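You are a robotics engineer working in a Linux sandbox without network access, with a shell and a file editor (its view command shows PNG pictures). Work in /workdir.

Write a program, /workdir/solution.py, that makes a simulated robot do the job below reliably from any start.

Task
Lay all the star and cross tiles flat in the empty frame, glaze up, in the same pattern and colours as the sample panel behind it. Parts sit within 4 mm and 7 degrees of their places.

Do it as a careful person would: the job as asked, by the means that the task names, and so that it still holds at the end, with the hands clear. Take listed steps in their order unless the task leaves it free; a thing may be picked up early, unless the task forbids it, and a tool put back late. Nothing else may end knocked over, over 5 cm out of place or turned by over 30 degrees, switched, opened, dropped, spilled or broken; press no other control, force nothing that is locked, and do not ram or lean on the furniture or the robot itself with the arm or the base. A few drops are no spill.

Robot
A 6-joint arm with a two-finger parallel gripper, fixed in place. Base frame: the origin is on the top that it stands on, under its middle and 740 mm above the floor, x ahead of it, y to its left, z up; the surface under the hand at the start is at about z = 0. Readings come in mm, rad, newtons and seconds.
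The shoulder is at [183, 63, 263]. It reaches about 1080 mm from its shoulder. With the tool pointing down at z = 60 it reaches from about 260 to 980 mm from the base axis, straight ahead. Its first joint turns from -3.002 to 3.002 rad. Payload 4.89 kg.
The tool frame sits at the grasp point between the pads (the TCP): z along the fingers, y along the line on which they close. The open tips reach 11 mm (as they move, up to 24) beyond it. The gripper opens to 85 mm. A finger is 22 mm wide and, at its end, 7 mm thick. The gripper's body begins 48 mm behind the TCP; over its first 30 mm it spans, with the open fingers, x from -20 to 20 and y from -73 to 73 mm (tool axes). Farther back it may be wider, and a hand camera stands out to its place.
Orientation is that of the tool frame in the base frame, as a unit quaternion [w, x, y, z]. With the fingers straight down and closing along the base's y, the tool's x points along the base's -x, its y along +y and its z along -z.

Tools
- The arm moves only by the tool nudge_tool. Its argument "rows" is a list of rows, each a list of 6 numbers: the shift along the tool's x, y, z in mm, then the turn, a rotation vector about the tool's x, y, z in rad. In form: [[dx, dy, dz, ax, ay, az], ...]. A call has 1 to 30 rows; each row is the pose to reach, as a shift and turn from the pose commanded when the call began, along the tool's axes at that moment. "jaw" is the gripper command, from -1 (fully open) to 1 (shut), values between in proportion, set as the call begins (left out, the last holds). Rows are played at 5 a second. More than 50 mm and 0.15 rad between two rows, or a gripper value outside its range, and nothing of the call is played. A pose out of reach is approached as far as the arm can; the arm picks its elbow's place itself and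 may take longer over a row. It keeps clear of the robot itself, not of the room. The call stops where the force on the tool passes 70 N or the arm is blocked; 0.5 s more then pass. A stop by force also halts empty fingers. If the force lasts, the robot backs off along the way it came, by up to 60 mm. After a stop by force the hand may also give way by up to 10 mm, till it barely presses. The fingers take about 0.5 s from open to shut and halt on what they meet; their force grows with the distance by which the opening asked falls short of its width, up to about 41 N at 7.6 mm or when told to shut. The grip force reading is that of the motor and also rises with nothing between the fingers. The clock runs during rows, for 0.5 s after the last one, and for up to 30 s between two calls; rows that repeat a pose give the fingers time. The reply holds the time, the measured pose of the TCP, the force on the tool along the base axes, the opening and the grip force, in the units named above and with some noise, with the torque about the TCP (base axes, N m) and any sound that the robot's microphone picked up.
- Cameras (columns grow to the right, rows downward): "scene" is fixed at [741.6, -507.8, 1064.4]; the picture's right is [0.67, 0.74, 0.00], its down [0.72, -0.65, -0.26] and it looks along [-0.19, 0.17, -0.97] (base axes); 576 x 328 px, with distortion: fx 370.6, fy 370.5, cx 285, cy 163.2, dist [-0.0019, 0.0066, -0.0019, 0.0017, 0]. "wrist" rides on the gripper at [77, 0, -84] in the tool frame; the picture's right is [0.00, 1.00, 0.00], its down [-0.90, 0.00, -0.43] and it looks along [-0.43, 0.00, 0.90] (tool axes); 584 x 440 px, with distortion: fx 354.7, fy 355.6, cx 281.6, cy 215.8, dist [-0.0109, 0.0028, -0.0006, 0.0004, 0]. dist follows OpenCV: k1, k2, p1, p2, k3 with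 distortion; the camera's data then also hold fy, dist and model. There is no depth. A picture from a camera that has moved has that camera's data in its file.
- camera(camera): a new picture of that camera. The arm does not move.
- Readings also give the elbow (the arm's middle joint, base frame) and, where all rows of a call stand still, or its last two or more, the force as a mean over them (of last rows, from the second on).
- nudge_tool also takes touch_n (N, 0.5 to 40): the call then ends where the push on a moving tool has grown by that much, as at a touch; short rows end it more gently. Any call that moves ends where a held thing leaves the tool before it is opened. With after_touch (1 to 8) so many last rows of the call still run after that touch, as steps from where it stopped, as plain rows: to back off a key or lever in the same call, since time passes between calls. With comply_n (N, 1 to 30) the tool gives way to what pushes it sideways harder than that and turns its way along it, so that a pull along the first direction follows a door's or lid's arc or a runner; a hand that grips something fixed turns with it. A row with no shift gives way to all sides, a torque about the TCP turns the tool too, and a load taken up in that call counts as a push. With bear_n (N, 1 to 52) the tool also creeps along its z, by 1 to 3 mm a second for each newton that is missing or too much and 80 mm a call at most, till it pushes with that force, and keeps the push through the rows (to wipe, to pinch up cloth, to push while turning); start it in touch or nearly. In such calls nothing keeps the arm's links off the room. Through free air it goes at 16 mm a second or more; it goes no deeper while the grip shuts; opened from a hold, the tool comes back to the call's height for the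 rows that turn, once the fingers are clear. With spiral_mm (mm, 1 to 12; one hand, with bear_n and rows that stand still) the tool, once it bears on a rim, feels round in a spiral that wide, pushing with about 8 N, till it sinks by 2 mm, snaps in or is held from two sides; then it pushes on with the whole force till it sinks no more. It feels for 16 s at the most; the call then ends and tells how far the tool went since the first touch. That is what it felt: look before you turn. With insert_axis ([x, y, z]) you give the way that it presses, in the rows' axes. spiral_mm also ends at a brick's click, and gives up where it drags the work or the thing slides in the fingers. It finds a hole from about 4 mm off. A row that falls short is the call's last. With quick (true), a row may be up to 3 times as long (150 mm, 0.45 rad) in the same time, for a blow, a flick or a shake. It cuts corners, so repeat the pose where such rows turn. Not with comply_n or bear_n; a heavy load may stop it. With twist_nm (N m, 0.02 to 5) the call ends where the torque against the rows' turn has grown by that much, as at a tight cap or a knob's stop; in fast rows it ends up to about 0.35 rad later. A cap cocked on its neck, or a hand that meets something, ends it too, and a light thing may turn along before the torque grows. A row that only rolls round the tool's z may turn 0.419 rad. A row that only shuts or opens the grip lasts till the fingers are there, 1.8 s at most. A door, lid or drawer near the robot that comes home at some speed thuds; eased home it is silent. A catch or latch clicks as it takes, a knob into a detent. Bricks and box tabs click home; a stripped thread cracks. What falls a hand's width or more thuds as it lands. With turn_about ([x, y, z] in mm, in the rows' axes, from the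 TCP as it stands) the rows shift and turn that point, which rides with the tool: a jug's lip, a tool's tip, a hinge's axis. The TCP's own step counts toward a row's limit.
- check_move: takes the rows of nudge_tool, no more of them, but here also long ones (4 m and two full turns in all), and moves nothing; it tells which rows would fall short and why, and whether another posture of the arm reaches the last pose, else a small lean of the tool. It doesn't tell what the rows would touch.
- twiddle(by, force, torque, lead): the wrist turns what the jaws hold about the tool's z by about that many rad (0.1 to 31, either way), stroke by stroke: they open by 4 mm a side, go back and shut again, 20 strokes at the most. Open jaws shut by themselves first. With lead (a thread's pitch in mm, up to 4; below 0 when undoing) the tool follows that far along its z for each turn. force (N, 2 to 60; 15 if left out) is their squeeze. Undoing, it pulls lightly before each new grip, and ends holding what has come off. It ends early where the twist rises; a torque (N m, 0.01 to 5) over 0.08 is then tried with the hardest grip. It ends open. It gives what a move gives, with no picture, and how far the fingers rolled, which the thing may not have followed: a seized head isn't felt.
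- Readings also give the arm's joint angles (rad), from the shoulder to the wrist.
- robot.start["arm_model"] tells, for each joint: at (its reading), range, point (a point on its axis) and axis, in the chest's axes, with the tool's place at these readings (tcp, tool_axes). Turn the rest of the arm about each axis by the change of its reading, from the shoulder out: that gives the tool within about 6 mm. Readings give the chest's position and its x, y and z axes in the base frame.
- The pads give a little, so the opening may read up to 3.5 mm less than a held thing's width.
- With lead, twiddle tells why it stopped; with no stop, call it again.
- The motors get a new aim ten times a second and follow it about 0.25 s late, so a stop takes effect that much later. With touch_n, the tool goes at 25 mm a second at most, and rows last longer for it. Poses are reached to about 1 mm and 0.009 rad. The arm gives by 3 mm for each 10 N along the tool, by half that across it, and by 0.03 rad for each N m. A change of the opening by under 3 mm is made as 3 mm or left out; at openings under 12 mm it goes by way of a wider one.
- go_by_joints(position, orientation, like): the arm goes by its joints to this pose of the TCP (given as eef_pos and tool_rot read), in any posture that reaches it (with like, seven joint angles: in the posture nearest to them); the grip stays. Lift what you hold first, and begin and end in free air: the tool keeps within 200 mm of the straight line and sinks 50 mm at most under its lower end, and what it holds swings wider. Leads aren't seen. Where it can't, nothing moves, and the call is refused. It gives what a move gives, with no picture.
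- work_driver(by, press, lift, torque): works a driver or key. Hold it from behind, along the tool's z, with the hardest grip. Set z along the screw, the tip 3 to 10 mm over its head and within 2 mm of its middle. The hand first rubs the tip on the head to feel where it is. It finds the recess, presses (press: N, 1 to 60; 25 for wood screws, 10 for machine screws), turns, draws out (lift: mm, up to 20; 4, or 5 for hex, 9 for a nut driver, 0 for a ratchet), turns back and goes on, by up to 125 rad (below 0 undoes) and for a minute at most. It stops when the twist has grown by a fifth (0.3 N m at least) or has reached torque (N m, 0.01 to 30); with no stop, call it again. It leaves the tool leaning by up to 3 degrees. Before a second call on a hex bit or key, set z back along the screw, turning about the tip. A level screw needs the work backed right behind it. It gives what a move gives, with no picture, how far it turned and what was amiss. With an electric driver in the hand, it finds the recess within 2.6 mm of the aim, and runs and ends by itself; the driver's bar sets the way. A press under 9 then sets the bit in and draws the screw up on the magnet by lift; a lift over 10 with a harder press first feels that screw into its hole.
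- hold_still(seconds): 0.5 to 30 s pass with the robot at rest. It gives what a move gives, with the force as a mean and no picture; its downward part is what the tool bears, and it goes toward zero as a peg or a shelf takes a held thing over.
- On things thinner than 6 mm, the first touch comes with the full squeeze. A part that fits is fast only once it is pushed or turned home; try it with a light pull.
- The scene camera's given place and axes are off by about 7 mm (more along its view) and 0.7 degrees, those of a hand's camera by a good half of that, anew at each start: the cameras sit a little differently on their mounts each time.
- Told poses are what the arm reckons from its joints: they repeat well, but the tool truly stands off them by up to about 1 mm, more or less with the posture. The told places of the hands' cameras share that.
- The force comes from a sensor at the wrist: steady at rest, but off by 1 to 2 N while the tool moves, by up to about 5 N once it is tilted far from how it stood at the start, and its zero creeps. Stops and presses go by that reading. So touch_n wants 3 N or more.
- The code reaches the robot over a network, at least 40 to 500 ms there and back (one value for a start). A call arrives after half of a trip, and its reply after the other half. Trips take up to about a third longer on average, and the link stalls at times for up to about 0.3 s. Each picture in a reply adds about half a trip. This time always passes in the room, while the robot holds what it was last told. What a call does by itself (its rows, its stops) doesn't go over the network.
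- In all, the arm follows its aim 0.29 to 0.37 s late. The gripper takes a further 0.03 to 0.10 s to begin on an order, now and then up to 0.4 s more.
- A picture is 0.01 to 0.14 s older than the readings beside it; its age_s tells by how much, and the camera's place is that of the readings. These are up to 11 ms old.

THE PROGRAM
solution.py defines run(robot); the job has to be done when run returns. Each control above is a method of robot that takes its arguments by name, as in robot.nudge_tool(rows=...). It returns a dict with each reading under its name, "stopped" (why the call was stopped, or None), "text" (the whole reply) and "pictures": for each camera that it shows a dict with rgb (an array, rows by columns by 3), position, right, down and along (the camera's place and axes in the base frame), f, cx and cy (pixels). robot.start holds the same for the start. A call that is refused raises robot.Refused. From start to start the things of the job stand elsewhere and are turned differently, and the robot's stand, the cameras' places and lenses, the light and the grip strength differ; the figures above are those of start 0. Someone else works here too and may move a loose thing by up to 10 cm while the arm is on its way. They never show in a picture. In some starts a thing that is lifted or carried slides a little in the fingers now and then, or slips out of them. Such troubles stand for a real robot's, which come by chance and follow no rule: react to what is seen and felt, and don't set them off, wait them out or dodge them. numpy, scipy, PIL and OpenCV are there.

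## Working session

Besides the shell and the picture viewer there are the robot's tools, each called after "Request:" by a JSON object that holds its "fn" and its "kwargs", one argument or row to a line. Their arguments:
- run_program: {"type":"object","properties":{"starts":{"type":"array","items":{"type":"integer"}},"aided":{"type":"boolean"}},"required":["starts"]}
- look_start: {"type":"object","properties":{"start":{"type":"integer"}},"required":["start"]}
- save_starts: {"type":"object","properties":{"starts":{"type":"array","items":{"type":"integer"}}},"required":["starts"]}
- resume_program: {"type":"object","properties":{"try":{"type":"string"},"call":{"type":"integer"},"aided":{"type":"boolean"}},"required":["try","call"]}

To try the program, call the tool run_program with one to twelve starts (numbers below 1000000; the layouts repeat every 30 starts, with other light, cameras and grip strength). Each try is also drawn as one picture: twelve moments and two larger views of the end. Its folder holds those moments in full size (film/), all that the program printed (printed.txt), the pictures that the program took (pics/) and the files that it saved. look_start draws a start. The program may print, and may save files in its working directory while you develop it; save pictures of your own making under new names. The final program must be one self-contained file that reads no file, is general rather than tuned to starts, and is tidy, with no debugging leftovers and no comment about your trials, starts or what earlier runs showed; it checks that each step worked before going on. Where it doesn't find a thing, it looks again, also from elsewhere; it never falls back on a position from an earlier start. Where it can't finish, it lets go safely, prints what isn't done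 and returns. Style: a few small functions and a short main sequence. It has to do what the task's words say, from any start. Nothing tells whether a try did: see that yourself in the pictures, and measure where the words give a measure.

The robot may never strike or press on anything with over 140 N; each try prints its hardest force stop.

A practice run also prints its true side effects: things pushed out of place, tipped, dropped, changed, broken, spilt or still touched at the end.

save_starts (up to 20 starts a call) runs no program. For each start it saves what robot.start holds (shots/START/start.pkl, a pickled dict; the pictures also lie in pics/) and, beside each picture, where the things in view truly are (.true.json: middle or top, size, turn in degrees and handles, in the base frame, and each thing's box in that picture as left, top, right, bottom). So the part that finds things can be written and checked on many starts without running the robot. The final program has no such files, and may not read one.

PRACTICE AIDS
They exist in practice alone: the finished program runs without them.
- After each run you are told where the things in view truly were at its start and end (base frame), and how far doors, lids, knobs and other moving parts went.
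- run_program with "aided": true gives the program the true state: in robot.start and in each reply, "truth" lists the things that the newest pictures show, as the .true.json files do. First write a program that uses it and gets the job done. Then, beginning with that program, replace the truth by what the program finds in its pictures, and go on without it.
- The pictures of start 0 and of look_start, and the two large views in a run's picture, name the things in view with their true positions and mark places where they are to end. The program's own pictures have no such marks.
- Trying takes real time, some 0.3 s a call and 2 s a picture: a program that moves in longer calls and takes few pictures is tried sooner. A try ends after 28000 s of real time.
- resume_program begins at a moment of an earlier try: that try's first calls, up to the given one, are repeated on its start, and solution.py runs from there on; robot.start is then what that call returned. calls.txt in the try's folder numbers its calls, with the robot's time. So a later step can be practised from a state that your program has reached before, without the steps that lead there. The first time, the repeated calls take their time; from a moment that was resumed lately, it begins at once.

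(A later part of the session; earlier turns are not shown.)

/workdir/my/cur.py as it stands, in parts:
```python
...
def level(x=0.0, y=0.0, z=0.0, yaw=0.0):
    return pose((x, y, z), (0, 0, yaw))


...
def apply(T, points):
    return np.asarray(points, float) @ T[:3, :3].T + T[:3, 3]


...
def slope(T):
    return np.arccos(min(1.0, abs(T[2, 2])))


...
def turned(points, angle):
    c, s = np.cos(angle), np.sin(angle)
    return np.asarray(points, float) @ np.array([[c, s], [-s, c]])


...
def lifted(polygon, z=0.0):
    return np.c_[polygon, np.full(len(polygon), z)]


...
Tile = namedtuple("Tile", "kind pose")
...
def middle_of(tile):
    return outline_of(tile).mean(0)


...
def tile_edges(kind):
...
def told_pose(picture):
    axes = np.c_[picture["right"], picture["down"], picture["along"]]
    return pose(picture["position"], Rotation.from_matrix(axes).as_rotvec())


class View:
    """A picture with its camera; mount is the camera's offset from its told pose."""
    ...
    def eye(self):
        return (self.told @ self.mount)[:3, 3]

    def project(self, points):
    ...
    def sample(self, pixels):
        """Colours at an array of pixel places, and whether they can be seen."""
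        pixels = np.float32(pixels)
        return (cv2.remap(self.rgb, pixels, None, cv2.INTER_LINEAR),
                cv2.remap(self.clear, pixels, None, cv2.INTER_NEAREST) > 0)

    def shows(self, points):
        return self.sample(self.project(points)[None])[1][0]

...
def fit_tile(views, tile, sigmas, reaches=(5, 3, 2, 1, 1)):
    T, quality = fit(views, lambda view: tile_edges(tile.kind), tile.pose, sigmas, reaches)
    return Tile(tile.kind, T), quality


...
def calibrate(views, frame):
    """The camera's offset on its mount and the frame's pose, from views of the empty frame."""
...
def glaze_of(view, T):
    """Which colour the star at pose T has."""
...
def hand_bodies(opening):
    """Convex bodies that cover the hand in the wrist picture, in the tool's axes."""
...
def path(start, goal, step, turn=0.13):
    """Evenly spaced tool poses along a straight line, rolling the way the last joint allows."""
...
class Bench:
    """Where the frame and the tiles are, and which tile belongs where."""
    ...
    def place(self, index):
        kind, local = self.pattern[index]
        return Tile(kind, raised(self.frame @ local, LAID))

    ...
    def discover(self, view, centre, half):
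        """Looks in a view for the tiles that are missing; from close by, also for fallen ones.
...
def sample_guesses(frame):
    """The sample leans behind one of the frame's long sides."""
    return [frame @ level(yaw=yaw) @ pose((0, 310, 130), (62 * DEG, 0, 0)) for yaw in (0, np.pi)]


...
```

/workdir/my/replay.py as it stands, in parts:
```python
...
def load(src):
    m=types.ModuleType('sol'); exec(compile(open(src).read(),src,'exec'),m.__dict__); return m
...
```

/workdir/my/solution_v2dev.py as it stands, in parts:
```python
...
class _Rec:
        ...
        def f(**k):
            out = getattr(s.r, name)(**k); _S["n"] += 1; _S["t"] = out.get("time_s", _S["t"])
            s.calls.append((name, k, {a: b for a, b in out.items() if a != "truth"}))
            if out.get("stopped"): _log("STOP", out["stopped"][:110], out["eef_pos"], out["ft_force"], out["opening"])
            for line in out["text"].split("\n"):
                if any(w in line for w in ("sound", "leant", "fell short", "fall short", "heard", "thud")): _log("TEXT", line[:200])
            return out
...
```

View /workdir/my/o.png

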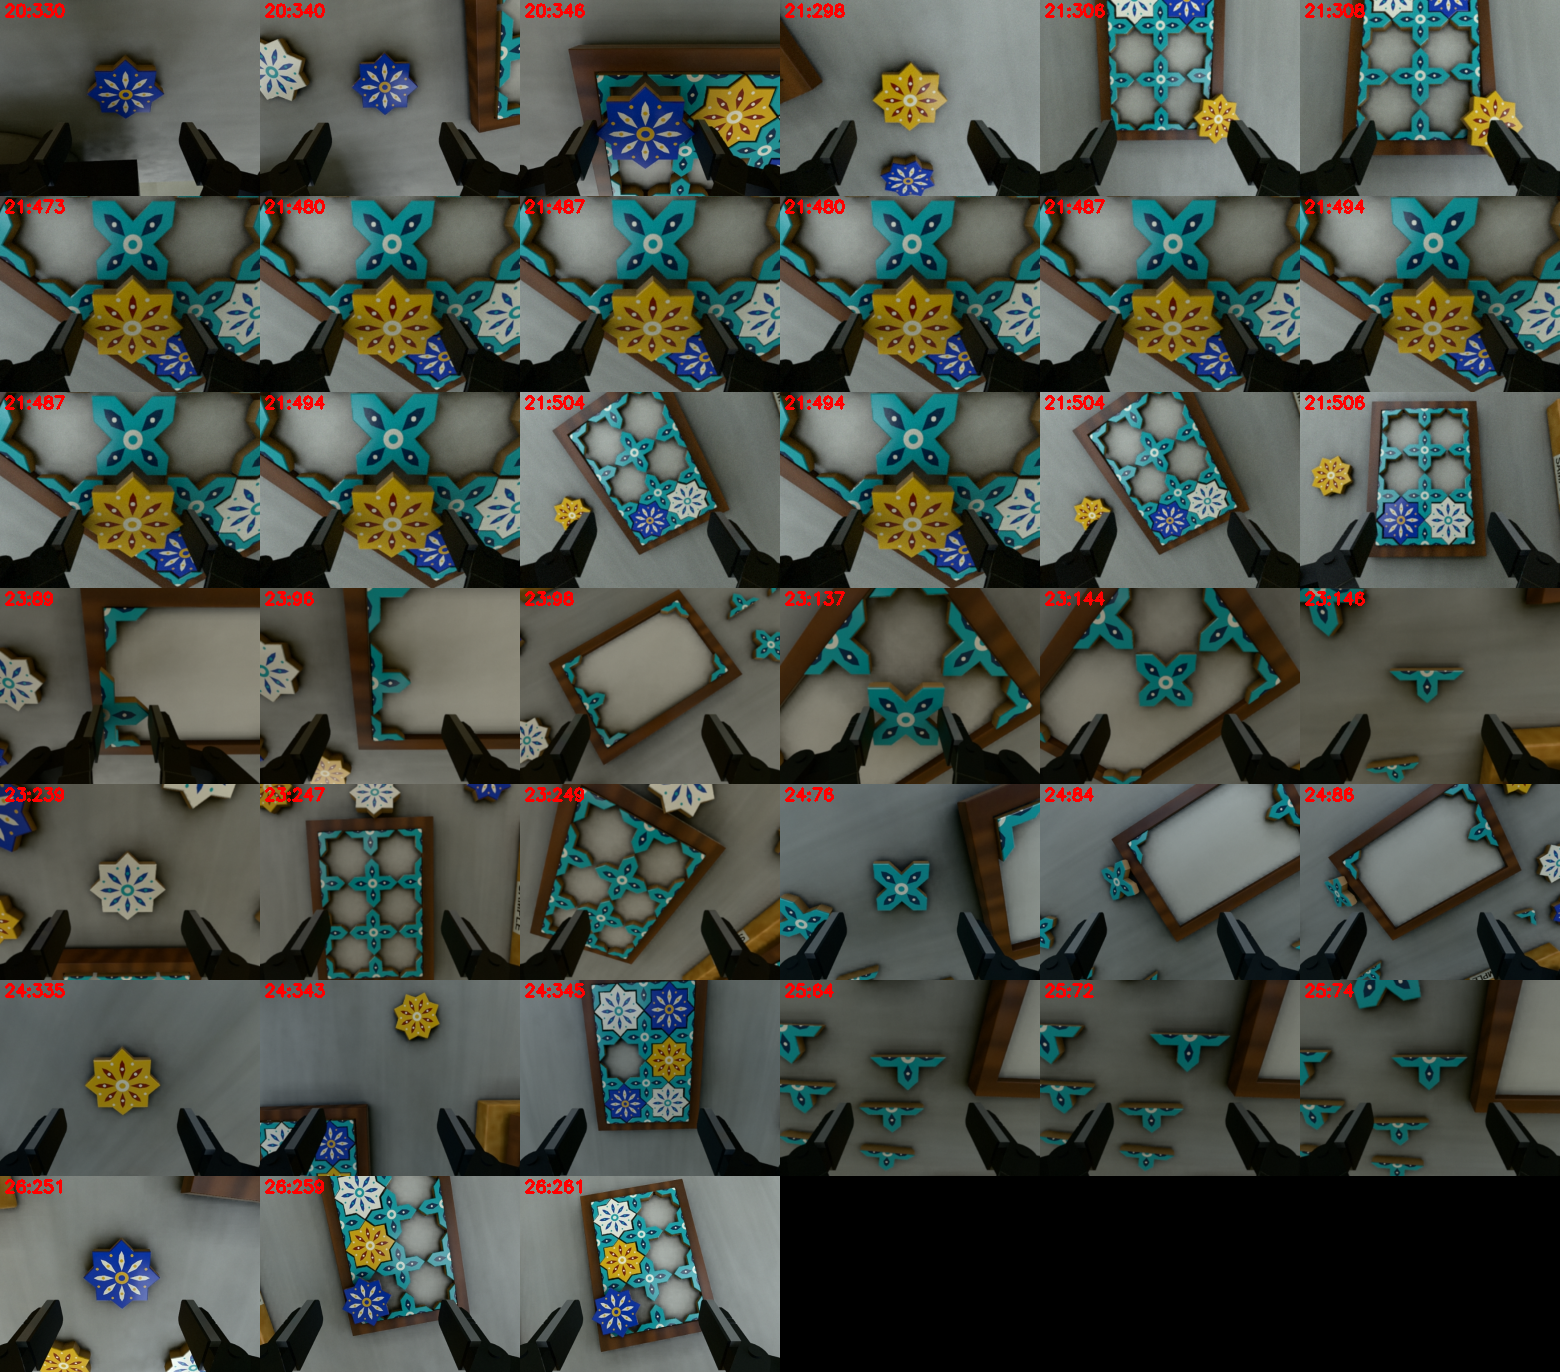

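View /workdir/my/m1.png

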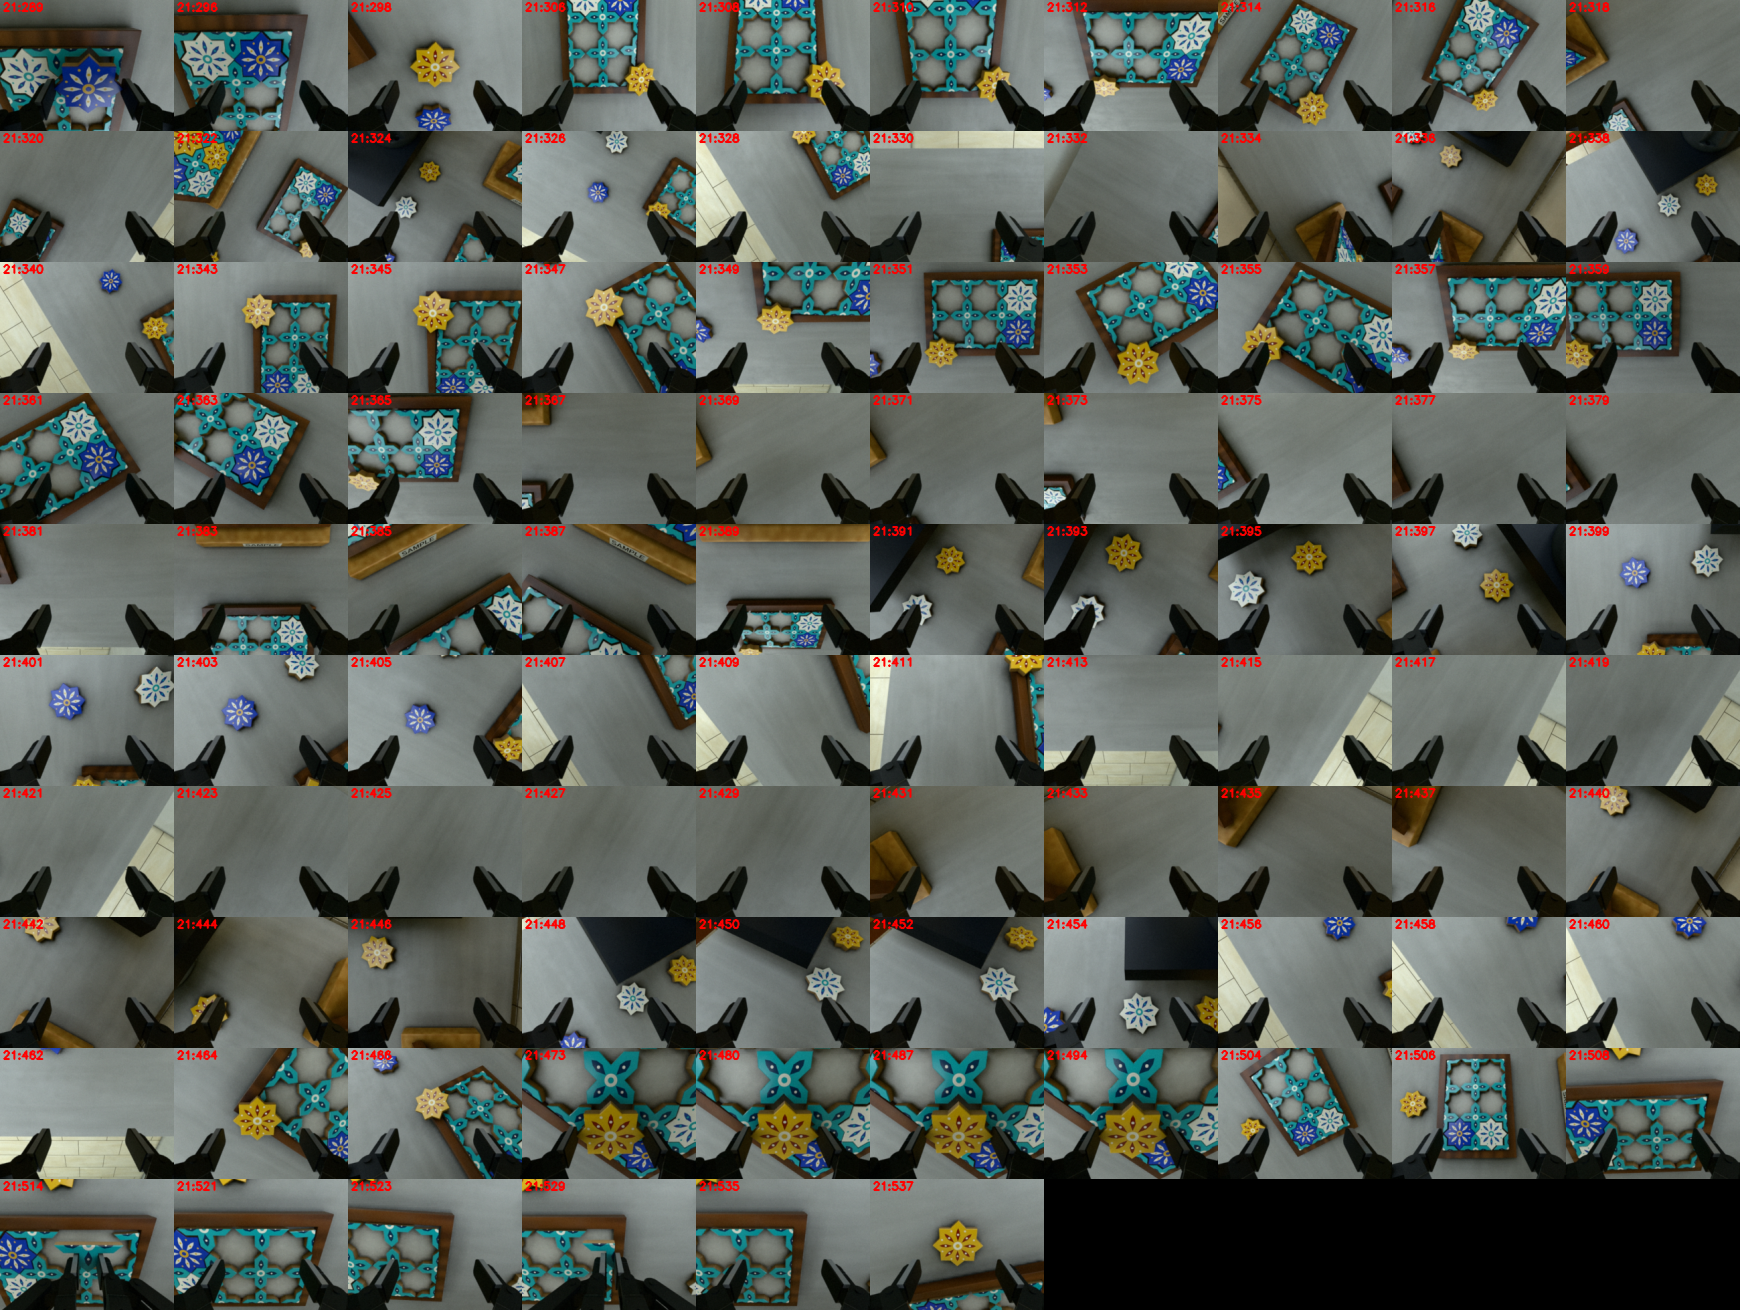

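```bash
cd /workdir && cp solution.py my/solution_final_035.py && cp solution.py my/cur.py && cat > my/t57.py <<'E'
import sys,glob,json,cv2,numpy as np
sys.path.insert(0,'my'); import replay
np.set_printoptions(suppress=True,precision=2,linewidth=220)
m=replay.load('my/cur.py')
def pic(f):
    p=json.load(open(f[:-4]+'.json')); p['rgb']=cv2.imread(f)[:,:,::-1].copy()
    for k in ('position','right','down','along','dist'): p[k]=np.array(p[k],float)
    return p
d='runs/035_start21'
calls=[l.split() for l in open(d+'/calls.txt')]
fs=sorted(glob.glob(d+'/pics/*.png'),key=lambda f:(int(f.split('/')[-1].split('_')[0]),f))
P=dict(zip([int(c[0]) for c in calls if c[3]=='camera'],fs[2:]))
p0=pic(fs[1]); T=m.told_pose(p0)
import pickle; camera=pickle.load(open('my/layouts.pkl','rb'))[0]['camera']
def view(c,mount=np.eye(4)):
    p=pic(P[c]); tool=m.told_pose(p)@m.inv(camera)
    return m.View(p,mount,[m.apply(tool,b) for b in m.hand_bodies(85)])
cs=sorted(P)
mount,frame,q=m.calibrate([view(c) for c in cs[:4]],m.level(522,-237,0,.01))
def bench():
    b=m.Bench(frame); b.sample=m.sample_guesses(frame)[0]
    b.pattern=m.CROSS_PLACES+[m.Tile(*s) for s in zip(['white','yellow','blue','blue','yellow','white'],m.STAR_PLACES)]
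    b.tiles=[b.place(k) for k in list(range(12))+[14,17]]
    b.tiles+=[m.Tile(k,m.level(x,y,14,np.radians(a))) for k,x,y,a in (('white',192,-190,7),('blue',221,-366,8),('yellow',198,-43,17))]
    return b
if __name__=='__main__':
  print(q,frame[:2,3])
  pl=m.Bench.plausible
  def plaus(s,v,t):
    r=pl(s,v,t)
    if t.kind=='yellow' and m.norm(m.middle_of(t)[:2]-[415,-320])<50:
        spots = np.vstack([m.turned([[17, 0], [21, 0]], (k + 0.5) * np.pi / 4) for k in range(8)])
        col,seen=v.sample(v.project(m.apply(t.pose,m.lifted(spots)))[None]); e=m.tile_edges('yellow')
        print('    ',m.middle_of(t),'slope',round(m.slope(t.pose)/m.DEG),'q %.2f'%m.fit_tile([v],t,m.STEADY,(1,))[1],m.glaze_of(v,t.pose),np.median(col[seen],0),'dist %.0f'%m.norm(v.eye-m.middle_of(t)),'shown %.2f'%v.shows(m.apply(t.pose,e.points+5*e.normals)).mean(),r)
    return r
  m.Bench.plausible=plaus
  for c in (306,308,310,312,314,316,326,340,343,345,347,349,351,353,355,357,359,464):
    b=bench(); v=view(c,mount); n=len(b.tiles); print(c)
    b.discover(v,np.array([430,-300,14.]),220); print('   found',[(t.kind,m.middle_of(t)) for t in b.tiles[n:]])
E
python my/t57.py
```

```text
0.9435364041604755 [ 522.01 -236.82]
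306
     [ 423.27 -322.75   43.93] slope 12 q 0.96 yellow [1.62 1.27 0.32] dist 252 shown 0.89 True
     [ 423.29 -322.72   44.  ] slope 12 q 0.96 yellow [1.62 1.27 0.32] dist 252 shown 0.89 True
   found []
308
     [ 422.75 -322.89   43.64] slope 12 q 0.94 yellow [1.73 1.36 0.29] dist 200 shown 0.68 True
     [ 422.74 -322.9    43.61] slope 12 q 0.02 white [1. 1. 1.] dist 200 shown 0.68 False
   found []
310
     [ 423.4  -322.84   43.5 ] slope 12 q 0.97 yellow [1.64 1.3  0.39] dist 225 shown 0.70 True
   found []
312
     [ 422.75 -323.06   42.64] slope 11 q 0.92 yellow [1.68 1.46 1.05] dist 269 shown 0.81 True
     [ 422.8  -322.87   42.84] slope 11 q 0.00 white [1. 1. 1.] dist 269 shown 0.81 False
   found []
314
     [ 423.11 -322.85   44.4 ] slope 12 q 0.96 yellow [1.64 1.31 0.33] dist 256 shown 1.00 True
     [ 423.1  -322.86   44.35] slope 12 q 0.02 white [1. 1. 1.] dist 256 shown 1.00 False
   found [('yellow', array([ 423.11, -322.85,   44.4 ]))]
316
     [ 423.15 -323.01   43.42] slope 12 q 0.97 yellow [1.64 1.31 0.48] dist 310 shown 1.00 True
     [ 423.2  -322.97   43.51] slope 12 q 0.02 white [1. 1. 1.] dist 310 shown 1.00 False
   found [('yellow', array([ 423.15, -323.01,   43.42]))]
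326
   found []
340
     [ 420.79 -325.51   45.77] slope 11 q 0.94 yellow [1.4  1.09 0.14] dist 400 shown 1.00 False
   found []
343
     [ 422.57 -323.48   44.69] slope 13 q 0.98 yellow [1.59 1.31 0.72] dist 231 shown 1.00 True
     [ 422.57 -323.48   44.65] slope 13 q 0.11 white [1. 1. 1.] dist 231 shown 1.00 False
   found [('yellow', array([ 422.57, -323.48,   44.69]))]
345
     [ 422.2  -323.61   43.97] slope 12 q 0.98 yellow [1.56 1.26 0.36] dist 190 shown 1.00 True
     [ 422.21 -323.61   43.95] slope 12 q 0.09 white [1. 1. 1.] dist 190 shown 1.00 False
   found [('yellow', array([ 422.2 , -323.61,   43.97]))]
347
     [ 422.79 -323.85   43.16] slope 12 q 0.97 yellow [1.61 1.35 0.82] dist 195 shown 1.00 True
   found [('yellow', array([ 422.79, -323.85,   43.16]))]
349
     [ 422.69 -323.1    42.99] slope 11 q 0.96 yellow [1.57 1.28 0.62] dist 215 shown 1.00 True
     [ 422.69 -323.11   42.97] slope 11 q 0.01 white [1. 1. 1.] dist 215 shown 1.00 False
   found [('yellow', array([ 422.69, -323.1 ,   42.99]))]
351
     [ 422.65 -323.25   43.38] slope 12 q 0.97 yellow [1.6  1.26 0.31] dist 249 shown 1.00 True
     [ 422.65 -323.24   43.4 ] slope 12 q 0.97 yellow [1.6  1.26 0.31] dist 249 shown 1.00 True
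   found [('yellow', array([ 418.21, -329.97,    5.  ]))]
353
     [ 422.65 -322.84   44.32] slope 12 q 0.97 yellow [1.54 1.2  0.19] dist 187 shown 1.00 True
     [ 422.65 -322.84   44.31] slope 12 q 0.02 white [1. 1. 1.] dist 187 shown 1.00 False
   found [('yellow', array([ 422.65, -322.84,   44.32]))]
355
     [ 422.97 -323.06   43.64] slope 12 q 0.96 yellow [1.65 1.32 0.44] dist 196 shown 0.68 True
   found []
357
     [ 422.72 -322.47   43.5 ] slope 11 q 0.92 yellow [1.64 1.39 0.91] dist 268 shown 1.00 True
     [ 422.74 -322.38   43.59] slope 11 q 0.00 white [1. 1. 1.] dist 268 shown 1.00 False
   found [('yellow', array([ 422.72, -322.47,   43.5 ]))]
359
   found []
464
     [ 422.21 -323.08   43.5 ] slope 12 q 0.98 yellow [1.36 1.08 0.12] dist 165 shown 1.00 True
     [ 422.22 -323.09   43.47] slope 12 q 0.01 white [1. 1. 1.] dist 166 shown 1.00 False
   found [('yellow', array([ 422.21, -323.08,   43.5 ]))]
```

```bash
cd /workdir && cmp solution.py my/solution_final_035.py && echo same && wc -l solution.py && python3 my/lint.py 2>&1 | tail -5; ls runs | tail -5; grep -n "open(\|imwrite\|np.save\|pickle\|truth" solution.py
```

```text
same
1667 solution.py
long matches 28
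1668 lines
035_start25
035_start26
035_start27
035_start28
035_start29
```

```bash
cd /workdir && cat src/p4_job.py
```

```text
# ---------------------------------------------------------------- the table as last seen

def turns_of(tile):
    """The poses in which a tile looks the same."""
    count = SYMMETRY[tile.kind]
    return [tile.pose @ level(yaw=2 * np.pi * k / count) for k in range(count)]


def lies_flat(tile):
    return tile.pose[2, 2] > np.cos(0.01) and min(abs(tile.pose[2, 3] - z) for z in (THICK, LAID)) < 0.5


def overlap(a, b):
    """The share of tile a that lies over or under tile b."""
    edges = tile_edges(a.kind)
    inner = apply(a.pose, edges.points - 3 * edges.normals)[::3]
    return (distance_outside(outline_of(b)[:, :2], inner) < 0).mean() if spread(a.pose, b.pose) < 100 else 0.0


def same_spot(a, b):
    return norm((middle_of(a) - middle_of(b))[:2]) < 30


def height_over(a, b):
    return middle_of(a)[2] - middle_of(b)[2]


class Bench:
    """Where the frame and the tiles are, and which tile belongs where."""

    def __init__(self, frame):
        self.frame, self.sample, self.pattern, self.tiles = frame, None, [], []
        self.doubted = False    # whether something went amiss in the frame since it was last measured

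    def place(self, index):
        kind, local = self.pattern[index]
        return Tile(kind, raised(self.frame @ local, LAID))

    def in_frame(self, point, margin=0.0):
        return bool((abs(apply(inv(self.frame), point)[:2]) < OUTSIDE[2] + margin).all())

    def laid(self):
        return [t for t in self.tiles if self.in_frame(middle_of(t))]

    def laid_in_frame_axes(self):
        return [Tile(t.kind, inv(self.frame) @ t.pose) for t in self.laid()]

    def move_frame(self, frame):
        shift = frame @ inv(self.frame)
        self.tiles = [Tile(t.kind, shift @ t.pose) if self.in_frame(middle_of(t)) else t for t in self.tiles]
        self.frame = frame

    def offset(self, tile, index):
        """How far a tile is from a place of the pattern: (distance, angle)."""
        if tile.kind != self.pattern[index].kind:
            return np.inf, np.inf
        place = self.place(index)
        angle = min(norm(difference(T, tile.pose)[3:]) for T in turns_of(place))
        return norm(middle_of(tile) - middle_of(place)), angle

    def seated(self, share):
        """The tiles that lie within this share of the tolerance round a place, by place."""
        return {k: t for t in self.laid() for k in range(len(self.pattern))
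                if (np.array(self.offset(t, k)) < share * np.array(TOLERANCE)).all()}

    def done(self):
        """The tiles that are well seated and don't crowd a place that is still empty, by place."""
        seated = self.seated(0.75)
        holes = [outline_of(self.place(k)) for k in range(len(self.pattern)) if k not in seated]
        return {k: t for k, t in seated.items() if all(gap_between(outline_of(t), hole) > -0.4 for hole in holes)}

    def spare_tiles(self):
        done = self.done().values()
        return [t for t in self.tiles if not any(t is other for other in done)]

    def missing(self):
        return Counter(place.kind for place in self.pattern) - Counter(tile.kind for tile in self.tiles)

    def forget(self, tile):
        self.tiles = [t for t in self.tiles if t is not tile]

    def solids(self, near, but=None):
        """(outline, height) of what stands near a point."""
        (a, b), (c, d) = INSIDE[2], OUTSIDE[2]
        rails = [rectangle(c, (d - b) / 2) + [0, s * (b + d) / 2] for s in (-1, 1)]
        rails += [rectangle((c - a) / 2, d) + [s * (a + c) / 2, 0] for s in (-1, 1)]
        parts = [(INSIDE, FLOOR)] + [(rail, RIM) for rail in rails] if self.in_frame(near, 90) else []
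        return ([(turned(part, heading(self.frame)) + self.frame[:2, 3], z) for part, z in parts]
                + [(turned(FOOT, heading(self.sample)) + self.sample[:2, 3], FOOT_TOP)]
                + [footprint(t) for t in self.tiles if t is not but and norm((middle_of(t) - near)[:2]) < 125])

    def snug(self, index):
        """A place of the pattern, shifted a little where that keeps it clear of its neighbours."""
        place = self.place(index)
        outline = outline_of(place)
        others = [other for other, top in self.solids(middle_of(place))
                  if top > FLOOR and gap_between(other, outline) < 4]

        def merit(shift):
            return min([1.3] + [gap_between(other, outline + shift) for other in others]) - 0.2 * norm(shift)

        steps = np.linspace(-1.6, 1.6, 9)
        return Tile(place.kind, pose(max(((x, y, 0) for x in steps for y in steps), key=merit)) @ place.pose)

    def refine(self, views, tile, reaches=(5, 3, 2, 1, 1)):
        """Fits a tile to the views, as lying flat on table or bed unless it clearly doesn't."""
        free, quality = fit_tile(views, tile, FREE, reaches)
        fits, eye, seen = [(quality - 0.12, free, quality)], views[0].eye, middle_of(free)
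        for height in (THICK, LAID):
            middle = eye + (seen - eye) * (height - eye[2]) / (seen[2] - eye[2])
            if self.in_frame(middle, -15) if height == LAID else not self.in_frame(middle):
                T = level(*middle, heading(free.pose)) @ level(*-OUTLINE[tile.kind].mean(0))
                flat, quality = fit_tile(views, Tile(tile.kind, T), FLAT, (2, 1, 1))
                fits.append((quality, flat, quality))
        return max(fits, key=lambda option: option[0])[1:]

    def shown(self, view, tile):
        """Whether a view would show a tile well enough to judge it."""
        distance = norm(view.eye - middle_of(tile))
        covered = any(height_over(t, tile) > 4 and overlap(tile, t) > 0.1 for t in self.tiles)
        return (distance < 480 and view.eye[2] > 0.6 * distance and in_full_view(view, tile, 0.85)
                and not covered and not fallen(tile))

    def recheck(self, views):
        """Follows the known tiles and forgets those that are gone; True if any was.

        A single view from afar only tells whether a tile is still there.
        """
        kept = []
        for tile in self.tiles:
            showing, quality = [view for view in views if self.shown(view, tile)], 1.0
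            if len(showing) == 1 and norm(showing[0].eye - middle_of(tile)) > 240:
                seen, quality = fit_tile(showing, tile, FLAT, (4, 2, 1, 1))
                showing = showing if quality < 0.6 or spread(seen.pose, tile.pose) > 3.5 else []
            if showing:
                tile, quality = self.refine(showing, tile, (4, 2, 1, 1))
            kept += [tile] * int(quality > 0.55)
        gone, self.tiles = len(kept) < len(self.tiles), kept
        return gone

    def unexplained(self, view, bodies):
        """A view with the known tiles and the sample painted over; with bodies, also their sides and all wood."""
        rest = deepcopy(view)
        rest.erase([apply(self.sample, lifted(OUTSIDE))])
        for tile in self.tiles:
            if not self.shown(view, tile) or fit_tile([view], tile, FLAT, (3, 1))[1] > 0.85:
                rest.erase(faces_of(tile) if bodies else [outline_of(tile)])
        if bodies:
            wood = browns(cv2.blur(view.rgb, (3, 3)))[0]
            rest.erase([apply(beneath(self.sample), lifted(FOOT, z)) for z in (0, FOOT_TOP / 2, FOOT_TOP)])
            rest.erase([apply(self.frame, lifted(OUTSIDE, z)) for z in (0, RIM / 2, RIM)], wood)
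        return rest

    def discover(self, view, centre, half):
        """Looks in a view for the tiles that are missing; from close by, also for fallen ones.

        A part of a cross looks like a smaller tile, so all crosses are tried and the largest that fits wins.
        """
        missing, close = list(self.missing()), norm(view.eye - centre) < 320
        if not missing:
            return
        kinds = missing + [kind for kind in CROSSES if kind not in missing and set(missing) & set(CROSSES)]
        rest, bare = self.unexplained(view, False), self.unexplained(view, True)
        down = [t for t in spot_fallen(bare, centre, half, missing) if likeness(bare, t) > 0.7] if close else []
        fits = [self.refine([rest], rough) for height in (THICK, LAID + THICK / 2)
                for rough in spot_tiles(rest, centre, half, height, kinds, 0.3 if close else 0.5)]
        fits.sort(key=lambda f: -f[1] ** 2 * len(tile_edges(f[0].kind).points) ** 0.3 * (1 + 0.2 * lies_flat(f[0])))
        for tile, _ in fits:
            if self.plausible(rest, tile) and (lies_flat(tile) or not any(same_spot(tile, t) for t in down)):
                rest.erase([outline_of(tile)])
                down = [t for t in down if not same_spot(tile, t)]
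                if in_full_view(view, tile) and self.missing()[tile.kind]:
                    self.tiles.append(tile)
        for tile in down:
            if in_full_view(view, tile) and self.missing()[tile.kind]:
                self.tiles.append(tile)

    def plausible(self, view, tile):
        """Whether a view bears a tile out, at a place where one can lie."""
        middle = middle_of(tile)
        return (fit_tile([view], tile, STEADY, (1,))[1] > (0.7 if lies_flat(tile) else 0.62)
                and (lies_flat(tile) or (THICK - 3 < middle[2] < LAID + 30 and norm(view.eye - middle) < 320))
                and (tile.kind not in STARS or glaze_of(view, tile.pose) == tile.kind) and not fallen(tile)
                and not any(abs(height_over(tile, t)) < 4 and overlap(tile, t) > 0.2 for t in self.tiles))

    def track_frame(self, view):
        """Follows the frame; False where the view doesn't show it as expected."""
        frame, quality = fit_frame(view, self.frame, self.laid_in_frame_axes(), STEADY, (4, 2, 1, 1))
        if quality > 0.48:
            self.move_frame(frame)
        return quality > 0.48


# ---------------------------------------------------------------- taking stock

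def glimpse_frame(arm):
    """Rough poses of the frame from either camera, turning the hand on the spot for further looks."""
    pictures = list(arm.robot.start["pictures"].values())
    for roll in (None, -1.5, 0.0, 1.5, 2.8, -2.8):
        if roll is not None:
            goal = raised(arm.tool, max(0, 330 - arm.tool[2, 3])) @ level(yaw=roll - roll_of(arm.tool[None])[0])
            arm.travel(goal, 330)
            pictures = [arm.robot.camera(camera=name)["pictures"][name] for name in ("scene", "wrist")]
        score, frame = max((spot_frame(View(picture)) for picture in pictures), key=lambda match: match[0])
        if score > 0.55:
            yield frame


def sample_guesses(frame):
    """The sample leans behind one of the frame's long sides."""
    return [frame @ level(yaw=yaw) @ pose((0, 310, 130), (62 * DEG, 0, 0)) for yaw in (0, np.pi)]


# Views of the frame: the hand's turn, the distance, the lean of the line of sight, and its offset to the side.
ALL_ROUND = [(2.2, 350, 0.1, 80), (0.8, 230, 0.5, 0), (-0.8, 340, 0.0, -80), (-2.2, 210, 0.4, 0)]


def find_frame(arm):
    """Finds the frame and, from views all round it, how the wrist camera sits on its mount."""
    for frame in glimpse_frame(arm):
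        arm.panels, arm.hub = sample_guesses(frame), frame[:3, 3]
        arm.back_out(330)
        outward, way = np.arctan2(frame[1, 3], frame[0, 3]) - 0.25, -np.sign(roll_of(arm.tool[None])[0] + 1e-9)
        views = []
        for turn, distance, lean, aside in ALL_ROUND:
            facing = level(*frame[:3, 3], outward + way * turn)
            view = arm.aim(apply(facing, (0, aside, 0)), distance, facing[:3, :3] @ (lean, 0, -1),
                           heading(facing) + np.array([-0.3, 0, 0.3]))
            if view is not None and not views:
                score, nearer = spot_frame(view, frame[:3, 3], 350)
                frame = nearer if score > 0.55 else frame
            views += [view] * (view is not None)
        if len(views) >= 3:
            mount, frame, quality = calibrate(views, frame)
            if quality > 0.85:
                arm.mount = mount
                return frame
    raise Stuck("the empty frame wasn't found")


def keep_frame(arm, bench, view):
    """True if the frame is where it was.  Where a view doesn't show that, looks for it from higher up."""
    if bench.track_frame(view):
        return True
    for distance, lean in ((400, 0), (360, 0.4), (360, -0.4)):
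        view = arm.aim(bench.frame[:3, 3], distance, bench.frame[:3, :3] @ (lean, 0, -1))
        for rough in (bench.frame, spot_frame(view, bench.frame[:3, 3], 350, False)[1]) if view else ():
            rough = rough @ level(yaw=np.pi * (rough[:3, 0] @ bench.frame[:3, 0] < 0))
            frame, quality = fit_frame(view, rough, bench.laid_in_frame_axes(), FLAT, (8, 4, 2, 1, 1))
            if quality > 0.7:
                moved = norm(difference(bench.frame, frame) * [1, 1, 1, 150, 150, 150])
                bench.move_frame(frame)
                return moved < 1.5
    raise Stuck("the frame is no longer to be seen")


def read_sample(arm, bench):
    """Finds the sample panel and takes the pattern from it."""
    guesses = sample_guesses(bench.frame)
    scene = View(arm.robot.start["pictures"]["scene"])
    guesses.sort(key=lambda guess: -np.ptp(scene.plan(guess, 100, 5)[0], axis=2).mean())
    for distance, aside in ((340, 0), (400, 0.3), (400, -0.3)):
        for guess in guesses:
            view = arm.aim(guess[:3, 3], distance, guess[:3, :3] @ [aside, -0.2, -1],
                           heading(guess) + np.array([60, 75, 90, 105, 120]) * DEG)
            panel = view and spot_panel(view, guess)
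            if panel is None:
                continue
            colours = [glaze_of(view, panel @ place) for place in STAR_PLACES]
            if None not in colours:
                if (panel[:3, 3] - bench.frame[:3, 3]) @ bench.frame[:3, 1] < 0:
                    bench.frame = bench.frame @ level(yaw=np.pi)
                arm.panels, bench.sample = [panel], panel
                bench.pattern = CROSS_PLACES + [Tile(*star) for star in zip(colours, STAR_PLACES)]
                return
    raise Stuck("the sample panel wasn't found")


def observe(arm, bench, view, centre, half):
    """Brings the record up to date with a view; False where that had to be broken off."""
    if view is None or (bench.in_frame(centre) and not keep_frame(arm, bench, view)):
        return False
    bench.discover(view, centre, half)
    if bench.recheck([view]):
        bench.discover(view, centre, half)
    return True


# Points of the table round the frame, in its axes, the likeliest first.
ROUND = [(300, 190), (300, -90), (0, 170), (-290, 160), (-290, -90), (0, -230), (280, -260),
         (450, 50), (280, 330), (-280, 320), (-420, 30), (-250, -260)]


def survey(arm, bench):
    """Looks round the table, then closely where the scene camera hints at a tile, in the frame and all round,
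    till every tile of the pattern has been seen."""
    points = list(apply(bench.frame, lifted([(-70, 0), (70, 0)] + ROUND, THICK)))
    for point in points[2:]:
        if bench.missing():
            observe(arm, bench, arm.aim(point, 360), point, 300)
< truncated lines 301-500 >
...EG]
    return (70 - gap) / 3 + 2 * np.median(room_cost(arm, hands, HOVER)) + abs(spread(spot, here) - 80) / 100


def set_aside(arm, bench, held, rests, hold=None):
    """Puts the held tile down on a free spot of the table round the frame, resting in one of these ways.

    Where a hold is given (a tool pose in the tile's axes), the arm should have room to take it up again by that.
    """
    here = arm.tool @ held.pose
    spots = [bench.frame @ level(x, y) for x in range(-330, 331, 30) for y in range(-230, 171, 30)]
    spots = sorted(((spot_cost(arm, bench, T, here), T) for T in spots), key=lambda spot: spot[0])[:40]
    costs, targets = zip(*((cost, T @ level(yaw=yaw) @ rest)
                           for (cost, T), yaw, rest in product(spots, np.arange(0, 360, 30) * DEG, rests)))
    later = 0 if hold is None else np.minimum(room_cost(arm, np.array(targets) @ hold, HOVER), 40)
    landing = best_landing(arm, bench, held, targets, np.array(costs) + later)
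    if landing is not None and carry(arm, bench, held, landing[0]):
        arm.lower(landing[1], 1.5)
    elif arm.holds():
        arm.sink()
    if arm.holds():
        let_go(arm, bench, held, 14)


# ---------------------------------------------------------------- freeing a tile that no grip fits

def slide(arm, bench, tile, goal, tries):
    """Slides a tile to a pose under the shut fingertips, or under their lower edge where the hand must slant."""
    spots, others = {(grip.x, grip.y) for grip in GRIPS[tile.kind]}, bench.solids(middle_of(tile), tile)
    tools = [tile.pose @ level(*spot) @ hand_pose(yaw * DEG, tilt) @ level(11 * np.sign(tilt), 0, -tip_reach(0))
             for spot, yaw, tilt in product(spots, range(0, 360, 30), [0, *TILTS])]
    costs = room_cost(arm, tools, HOVER) + [30 * slope(T) + max(3 - finger_gap(T, [0], others), 0) for T in tools]
    usable = [tools[k] for k in np.argsort(costs) if costs[k] < np.inf]
    for tool in (usable[tries:] + usable[:tries])[:4]:
        if arm.travel(raised(tool, HOVER), 100):
            arm.grip()
            if arm.settle(raised(tool, 12), 1.2):
                arm.lower(raised(tool, -2), 1.5)
                stroke = path(arm.tool, goal @ inv(tile.pose) @ arm.tool, 3, 0.05)
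                arm.follow([arm.tool] * 5 + stroke, bear_n=6, insert_axis=(-arm.tool[2, :3]).tolist())
                bench.forget(tile)
            arm.rise(HOVER)
            return


def way_out(arm, bench, tile):
    """The straight shift that leaves a tile, and an upright hand over it, the most room."""
    outline, low = outline_of(tile), body_of(tile)[:, 2].min()
    others = [other for other, top in bench.solids(middle_of(tile), tile) if top > low + 2]

    def room(shift):
        return min([14] + [gap_between(other, outline + shift) for other in others])

    least, shifts = min(room(0), 0) - 0.5, [np.zeros(3)]
    for way in lifted(circle(24)):
        shifts += takewhile(lambda shift: room(shift) > least, np.outer(range(4, 49, 4), way))
    x, y, _ = middle_of(tile)
    hands = [pose(shift) @ level(x, y, CRUISE) @ hand_pose(np.arctan2(y, x)) for shift in shifts]
    merits = 0.2 * np.minimum(clearance(hands, arm.panels), 30) + [room(shift) - 0.05 * norm(shift) for shift in shifts]
    return shifts[np.argmax(merits)]


def take_neighbour(arm, bench, tile):
    """Sets aside a neighbour of a tile, if possible one that alone keeps the fingers from it."""
    options = []
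    for other in bench.tiles:
        if other is not tile and not fallen(other) and gap_between(outline_of(other), outline_of(tile)) < 12:
            plans, without = plan_grips(arm, bench, other, other), copy(bench)
            without.forget(other)
            if plans:
                options.append((plans[0].cost + 100 * (not plan_grips(arm, without, tile, tile)), other, plans))
    _, other, plans = min(options, key=lambda option: option[0], default=(0, None, []))
    if grasp(arm, plans, 0):
        bench.forget(other)
        set_aside(arm, bench, Tile(other.kind, inv(arm.tool) @ other.pose), [resting(other.kind).pose])


def make_room(arm, bench, tile, tries):
    shift = way_out(arm, bench, tile)
    if shift.any() and tries % 2 == 0:
        slide(arm, bench, tile, pose(shift) @ tile.pose, tries)
    else:
        take_neighbour(arm, bench, tile)


# ---------------------------------------------------------------- righting a fallen tile

def measure_fallen(arm, bench, tile):
    """A fallen tile as seen from two sides, or None if it isn't there."""
    point, across = body_of(tile).mean(0), tile.pose[:3, 2 if slope(tile.pose) > 0.8 else 0]
    views = [arm.aim(point, 210, lean * across - [0, 0, 1]) for lean in (0.4, -0.4)]
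    views = [bench.unexplained(view, True) for view in views if view is not None]
    roughs = [t for view in views for t in spot_fallen(view, point, 70, [tile.kind]) if same_spot(t, tile)]
    fits = [fit_fallen(views, t, ground) for t in roughs for ground in (FLOOR * bench.in_frame(point), None)]
    fits = [(t, score) for t, score in fits if score > 0.65 and fallen(t) and -5 < body_of(t)[:, 2].min() < LAID + 8]
    return max(fits, key=lambda option: option[1], default=(None, 0))[0]


def crest_of(tile):
    """A spot on the glaze near the top of a standing tile, with x pointing at its back."""
    outline, away = outline_of(tile), np.arctan2(-tile.pose[1, 2], -tile.pose[0, 2])
    top = outline[:, 2].max()
    return level(*outline[outline[:, 2] > top - 12, :2].mean(0), top - 10, away)


def can_topple(bench, tile):
    """Whether a standing tile has room to come down on its back."""
    outline, low = outline_of(tile), body_of(tile)[:, 2].min()
    down = outline + np.outer(outline[:, 2] - low + THICK, crest_of(tile)[:3, 0])
    return all(gap_between(other, down) > 0 for other, top in bench.solids(middle_of(tile)) if top > low + 4)


def move_standing(arm, bench, tile):
    """Pinches a standing tile by its faces and stands it on a free spot."""
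    crest, solids = crest_of(tile), bench.solids(middle_of(tile))
    tools = [crest @ level(THICK / 2, 0, tip_reach(THICK)) @ hand_pose(yaw * DEG) for yaw in (-90, 90)]
    plans = [Plan(cost, tool, THICK, 2 * THICK, False) for cost, tool in zip(room_cost(arm, tools, HOVER), tools)
             if cost < np.inf and finger_gap(tool, (THICK, 2 * THICK), solids) > 1]
    if grasp(arm, sorted(plans, key=lambda plan: plan.cost), 0):
        rest = resting(tile.kind, 90, np.arctan2(-tile.pose[2, 1], -tile.pose[2, 0]) / DEG)
        set_aside(arm, bench, Tile(tile.kind, inv(arm.tool) @ crest @ inv(crest_of(rest)) @ rest.pose), [rest.pose])
        arm.rise(HOVER)


def topple(arm, bench, tile, tries):
    """Pushes a standing tile over onto its back with the shut fingers, rising as it tips."""
    face, solids, options = crest_of(tile), bench.solids(middle_of(tile)), []
    for quarter, tilt in product(range(4), [0, *TILTS]):
        hand = hand_pose(quarter * np.pi / 2, tilt) @ level(z=-tip_reach(0))
        start, end = face @ level(-21, 0, -3) @ hand, face @ level(21, 0, 6) @ hand
        tight = max(4 - min(finger_gap(T, [0], solids) for T in (start, end)), 0)
        options.append((room_cost(arm, [start, end], HOVER).max() + 8 * abs(tilt) + 3 * tight, start, end))
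    options = sorted((option for option in options if option[0] < np.inf), key=lambda option: option[0])
    for _, start, end in (options[tries:] + options[:tries])[:6]:
        if arm.travel(raised(start, HOVER), 100) and arm.can_reach(start, end):
            arm.grip()
            if arm.lower(start, 1.5):
                arm.follow(path(arm.tool, end, 4), touch_n=5)
            arm.rise(HOVER)
            return


def stand_up(arm, bench, tile, tries):
    """Takes a tile that lies on its face with a slanted hand and sets it down on a side.

    Where there is no room for that, it only moves the tile to where there is.
    """
    mirror = (0.5 ** 0.5, 0.5 ** 0.5, 0) if tile.kind == "corner" else (0, 1, 0)
    twin = Tile(tile.kind, tile.pose @ pose((0, 0, -THICK), np.pi * np.array(mirror)))
    sides = [T for side in SIDES[tile.kind] for T in turns_of(resting(tile.kind, 90, side))]

    def sides_for(tool):
        """Those that can go down with the pads level and the camera on top of the hand."""
        rises = [(side @ inv(tile.pose) @ tool)[2] for side in sides]
        return [side for side, (x, y, z, _) in zip(sides, rises) if x > 0 and abs(y) < 0.1 and z < -0.42]

    plans = plan_grips(arm, bench, twin, twin)
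    plan = grasp(arm, [plan for plan in plans if sides_for(plan.tool) and tries % 2 == 0] + plans, tries // 2)
    if not plans:
        make_room(arm, bench, twin, tries)
    elif plan is not None:
        held = Tile(tile.kind, inv(arm.tool) @ tile.pose)
        if sides_for(plan.tool):
            set_aside(arm, bench, held, sides_for(plan.tool))
        else:
            tools = (twin.pose @ grip_pose(tile.kind, grip, tilt, DEEP) for tilt in TILTS for grip in GRIPS[tile.kind])
            hold = next(inv(tile.pose) @ tool for tool in tools if sides_for(tool))
            set_aside(arm, bench, held, [resting(tile.kind, 180).pose], hold)
        arm.rise(HOVER)


def turn_tile(arm, bench, tile, tries):
    """Brings a fallen tile a quarter turn nearer to lying glaze up, and looks what came of it."""
    missing, point = bench.missing(), middle_of(tile)
    bench.forget(tile)
    tile = measure_fallen(arm, bench, tile)
    if tile is not None:
        if slope(tile.pose) < 0.8:
            stand_up(arm, bench, tile, tries)
        elif can_topple(bench, tile) == (tries % 2 == 0):
            topple(arm, bench, tile, tries)
        else:
            move_standing(arm, bench, tile)
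        point = arm.tool[:3, 3]
    look_for(arm, bench, point, missing)


# ---------------------------------------------------------------- the job

MOST_MOVES = 80


def next_move(bench, tried):
    """(tile, place, tries so far) to go on with: fallen tiles, strays in the frame, crosses, and last stars."""
    moves, done = [], bench.done()
    for tile in bench.spare_tiles():
        tries = sum(t.kind == tile.kind and spread(t.pose, tile.pose) < 10 and fallen(t) == fallen(tile) for t in tried)
        stray = bench.in_frame(middle_of(tile), 10)
        for index in range(len(bench.pattern)) if tries < 5 else ():
            place = bench.place(index)
            if place.kind == tile.kind and index not in done:
                taken = any(t is not tile and overlap(place, t) > 0.1 for t in bench.tiles)
                distance = norm(middle_of(tile) - middle_of(place))
                rank = (tries // 3, not fallen(tile), taken, not stray, -round(middle_of(tile)[2] / 5) * stray,
                        tile.kind in STARS, tries // 2, round(spread(tile.pose, bench.frame)),
                        distance if stray else -distance)
                moves.append((rank, tile, index, tries))
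    return min(moves, key=lambda move: move[0])[1:] if moves else None


def look_at_place(arm, bench, index):
    """Backs off from a place and checks the tiles there."""
    point = middle_of(bench.place(index))
    above = level(*(point - 15 * arm.tool[:3, 0] - arm.tool[:3, 3])[:2], 85 - arm.tool[2, 3]) @ arm.tool
    observe(arm, bench, arm.look() if arm.travel(above) else arm.aim(point, 220), point, 150)


def bring(arm, bench, tile, index, plans, tries):
    """Picks a tile up and lays it in its place, or else on a spot from where it can be taken better."""
    plan = grasp(arm, plans, tries)
    if plan is None:
        return
    bench.forget(tile)
    held = Tile(tile.kind, inv(arm.tool) @ tile.pose)
    held = lay(arm, bench, held, index) if plan.direct else held
    if held is None:
        look_at_place(arm, bench, index)
    elif arm.holds():
        set_aside(arm, bench, held, [resting(held.kind).pose])
    bench.doubted |= plan.direct and index not in bench.done()


def move_tile(arm, bench, tile, index, tries):
    """One try at getting a tile nearer to its place, and a search if a tile was lost on the way."""
    missing, point, place = bench.missing(), middle_of(tile), bench.place(index)
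    tile = look_closely(arm, bench, tile, place)
    if tile is not None:
        plans = plan_grips(arm, bench, tile, place)
        home = min(turns_of(place), key=lambda T: norm(difference(T, tile.pose)[3:]))
        if plans:
            bring(arm, bench, tile, index, plans, tries)
        elif norm(difference(home, tile.pose) * [1, 1, 5, 30, 30, 30]) < 12:
            slide(arm, bench, tile, home, tries)
        else:
            make_room(arm, bench, tile, tries)
        point = arm.tool[:3, 3]
    look_for(arm, bench, point, missing)


def inspect(arm, bench):
    """Measures the tiles in the frame from two sides."""
    for _ in range(3):
        point = raised(bench.frame, LAID)[:3, 3]
        views = [arm.aim(point, 270, bench.frame[:3, :3] @ (lean, 0, -1)) for lean in (0.3, -0.3)]
        views = [view for view in views if view is not None]
        if views and keep_frame(arm, bench, views[-1]):
            bench.recheck(views)
            bench.doubted = False
            return
    raise Stuck("the frame can't be looked at")


def lay_panel(arm, bench):
    """Brings tile after tile to its place, till a last look shows nothing more that can be done."""
    tried, sought, inspected = [], None, False
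    while len(tried) < MOST_MOVES:
        if bench.doubted:
            inspect(arm, bench)
        if bench.missing() and bench.missing() != sought:
            survey(arm, bench)
            sought = bench.missing()
        move = next_move(bench, tried)
        if move is not None:
            tile, index, tries = move
            tried.append(tile)
            if fallen(tile):
                turn_tile(arm, bench, tile, tries)
            else:
                move_tile(arm, bench, tile, index, tries)
            inspected = False
        elif not inspected:
            inspect(arm, bench)
            sought, inspected = None, True
        else:
            return


def withdraw(arm):
    """Sets down whatever is still held and takes the hand clear."""
    if arm.holds():
        arm.sink()
        arm.rise(30, arm.opening + 8)
    if arm.tool[2, 3] < 120:
        arm.rise(140 - arm.tool[2, 3])


def report(bench):
    if bench is None or not bench.pattern:
        print("Not done: no tile was laid.")
        return
    seated = bench.seated(1)
    undone = [place.kind for k, place in enumerate(bench.pattern) if k not in seated]
    if undone:
        print("Not done: these tiles aren't in their places:", ", ".join(undone))
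    else:
        print("All tiles lie in the frame as in the sample.")


def run(robot):
    arm, bench = Arm(robot), None
    try:
        bench = Bench(find_frame(arm))
        read_sample(arm, bench)
        lay_panel(arm, bench)
    except (Stuck, robot.Refused) as reason:
        print("Stopped:", reason)
    withdraw(arm)
    report(bench)
```

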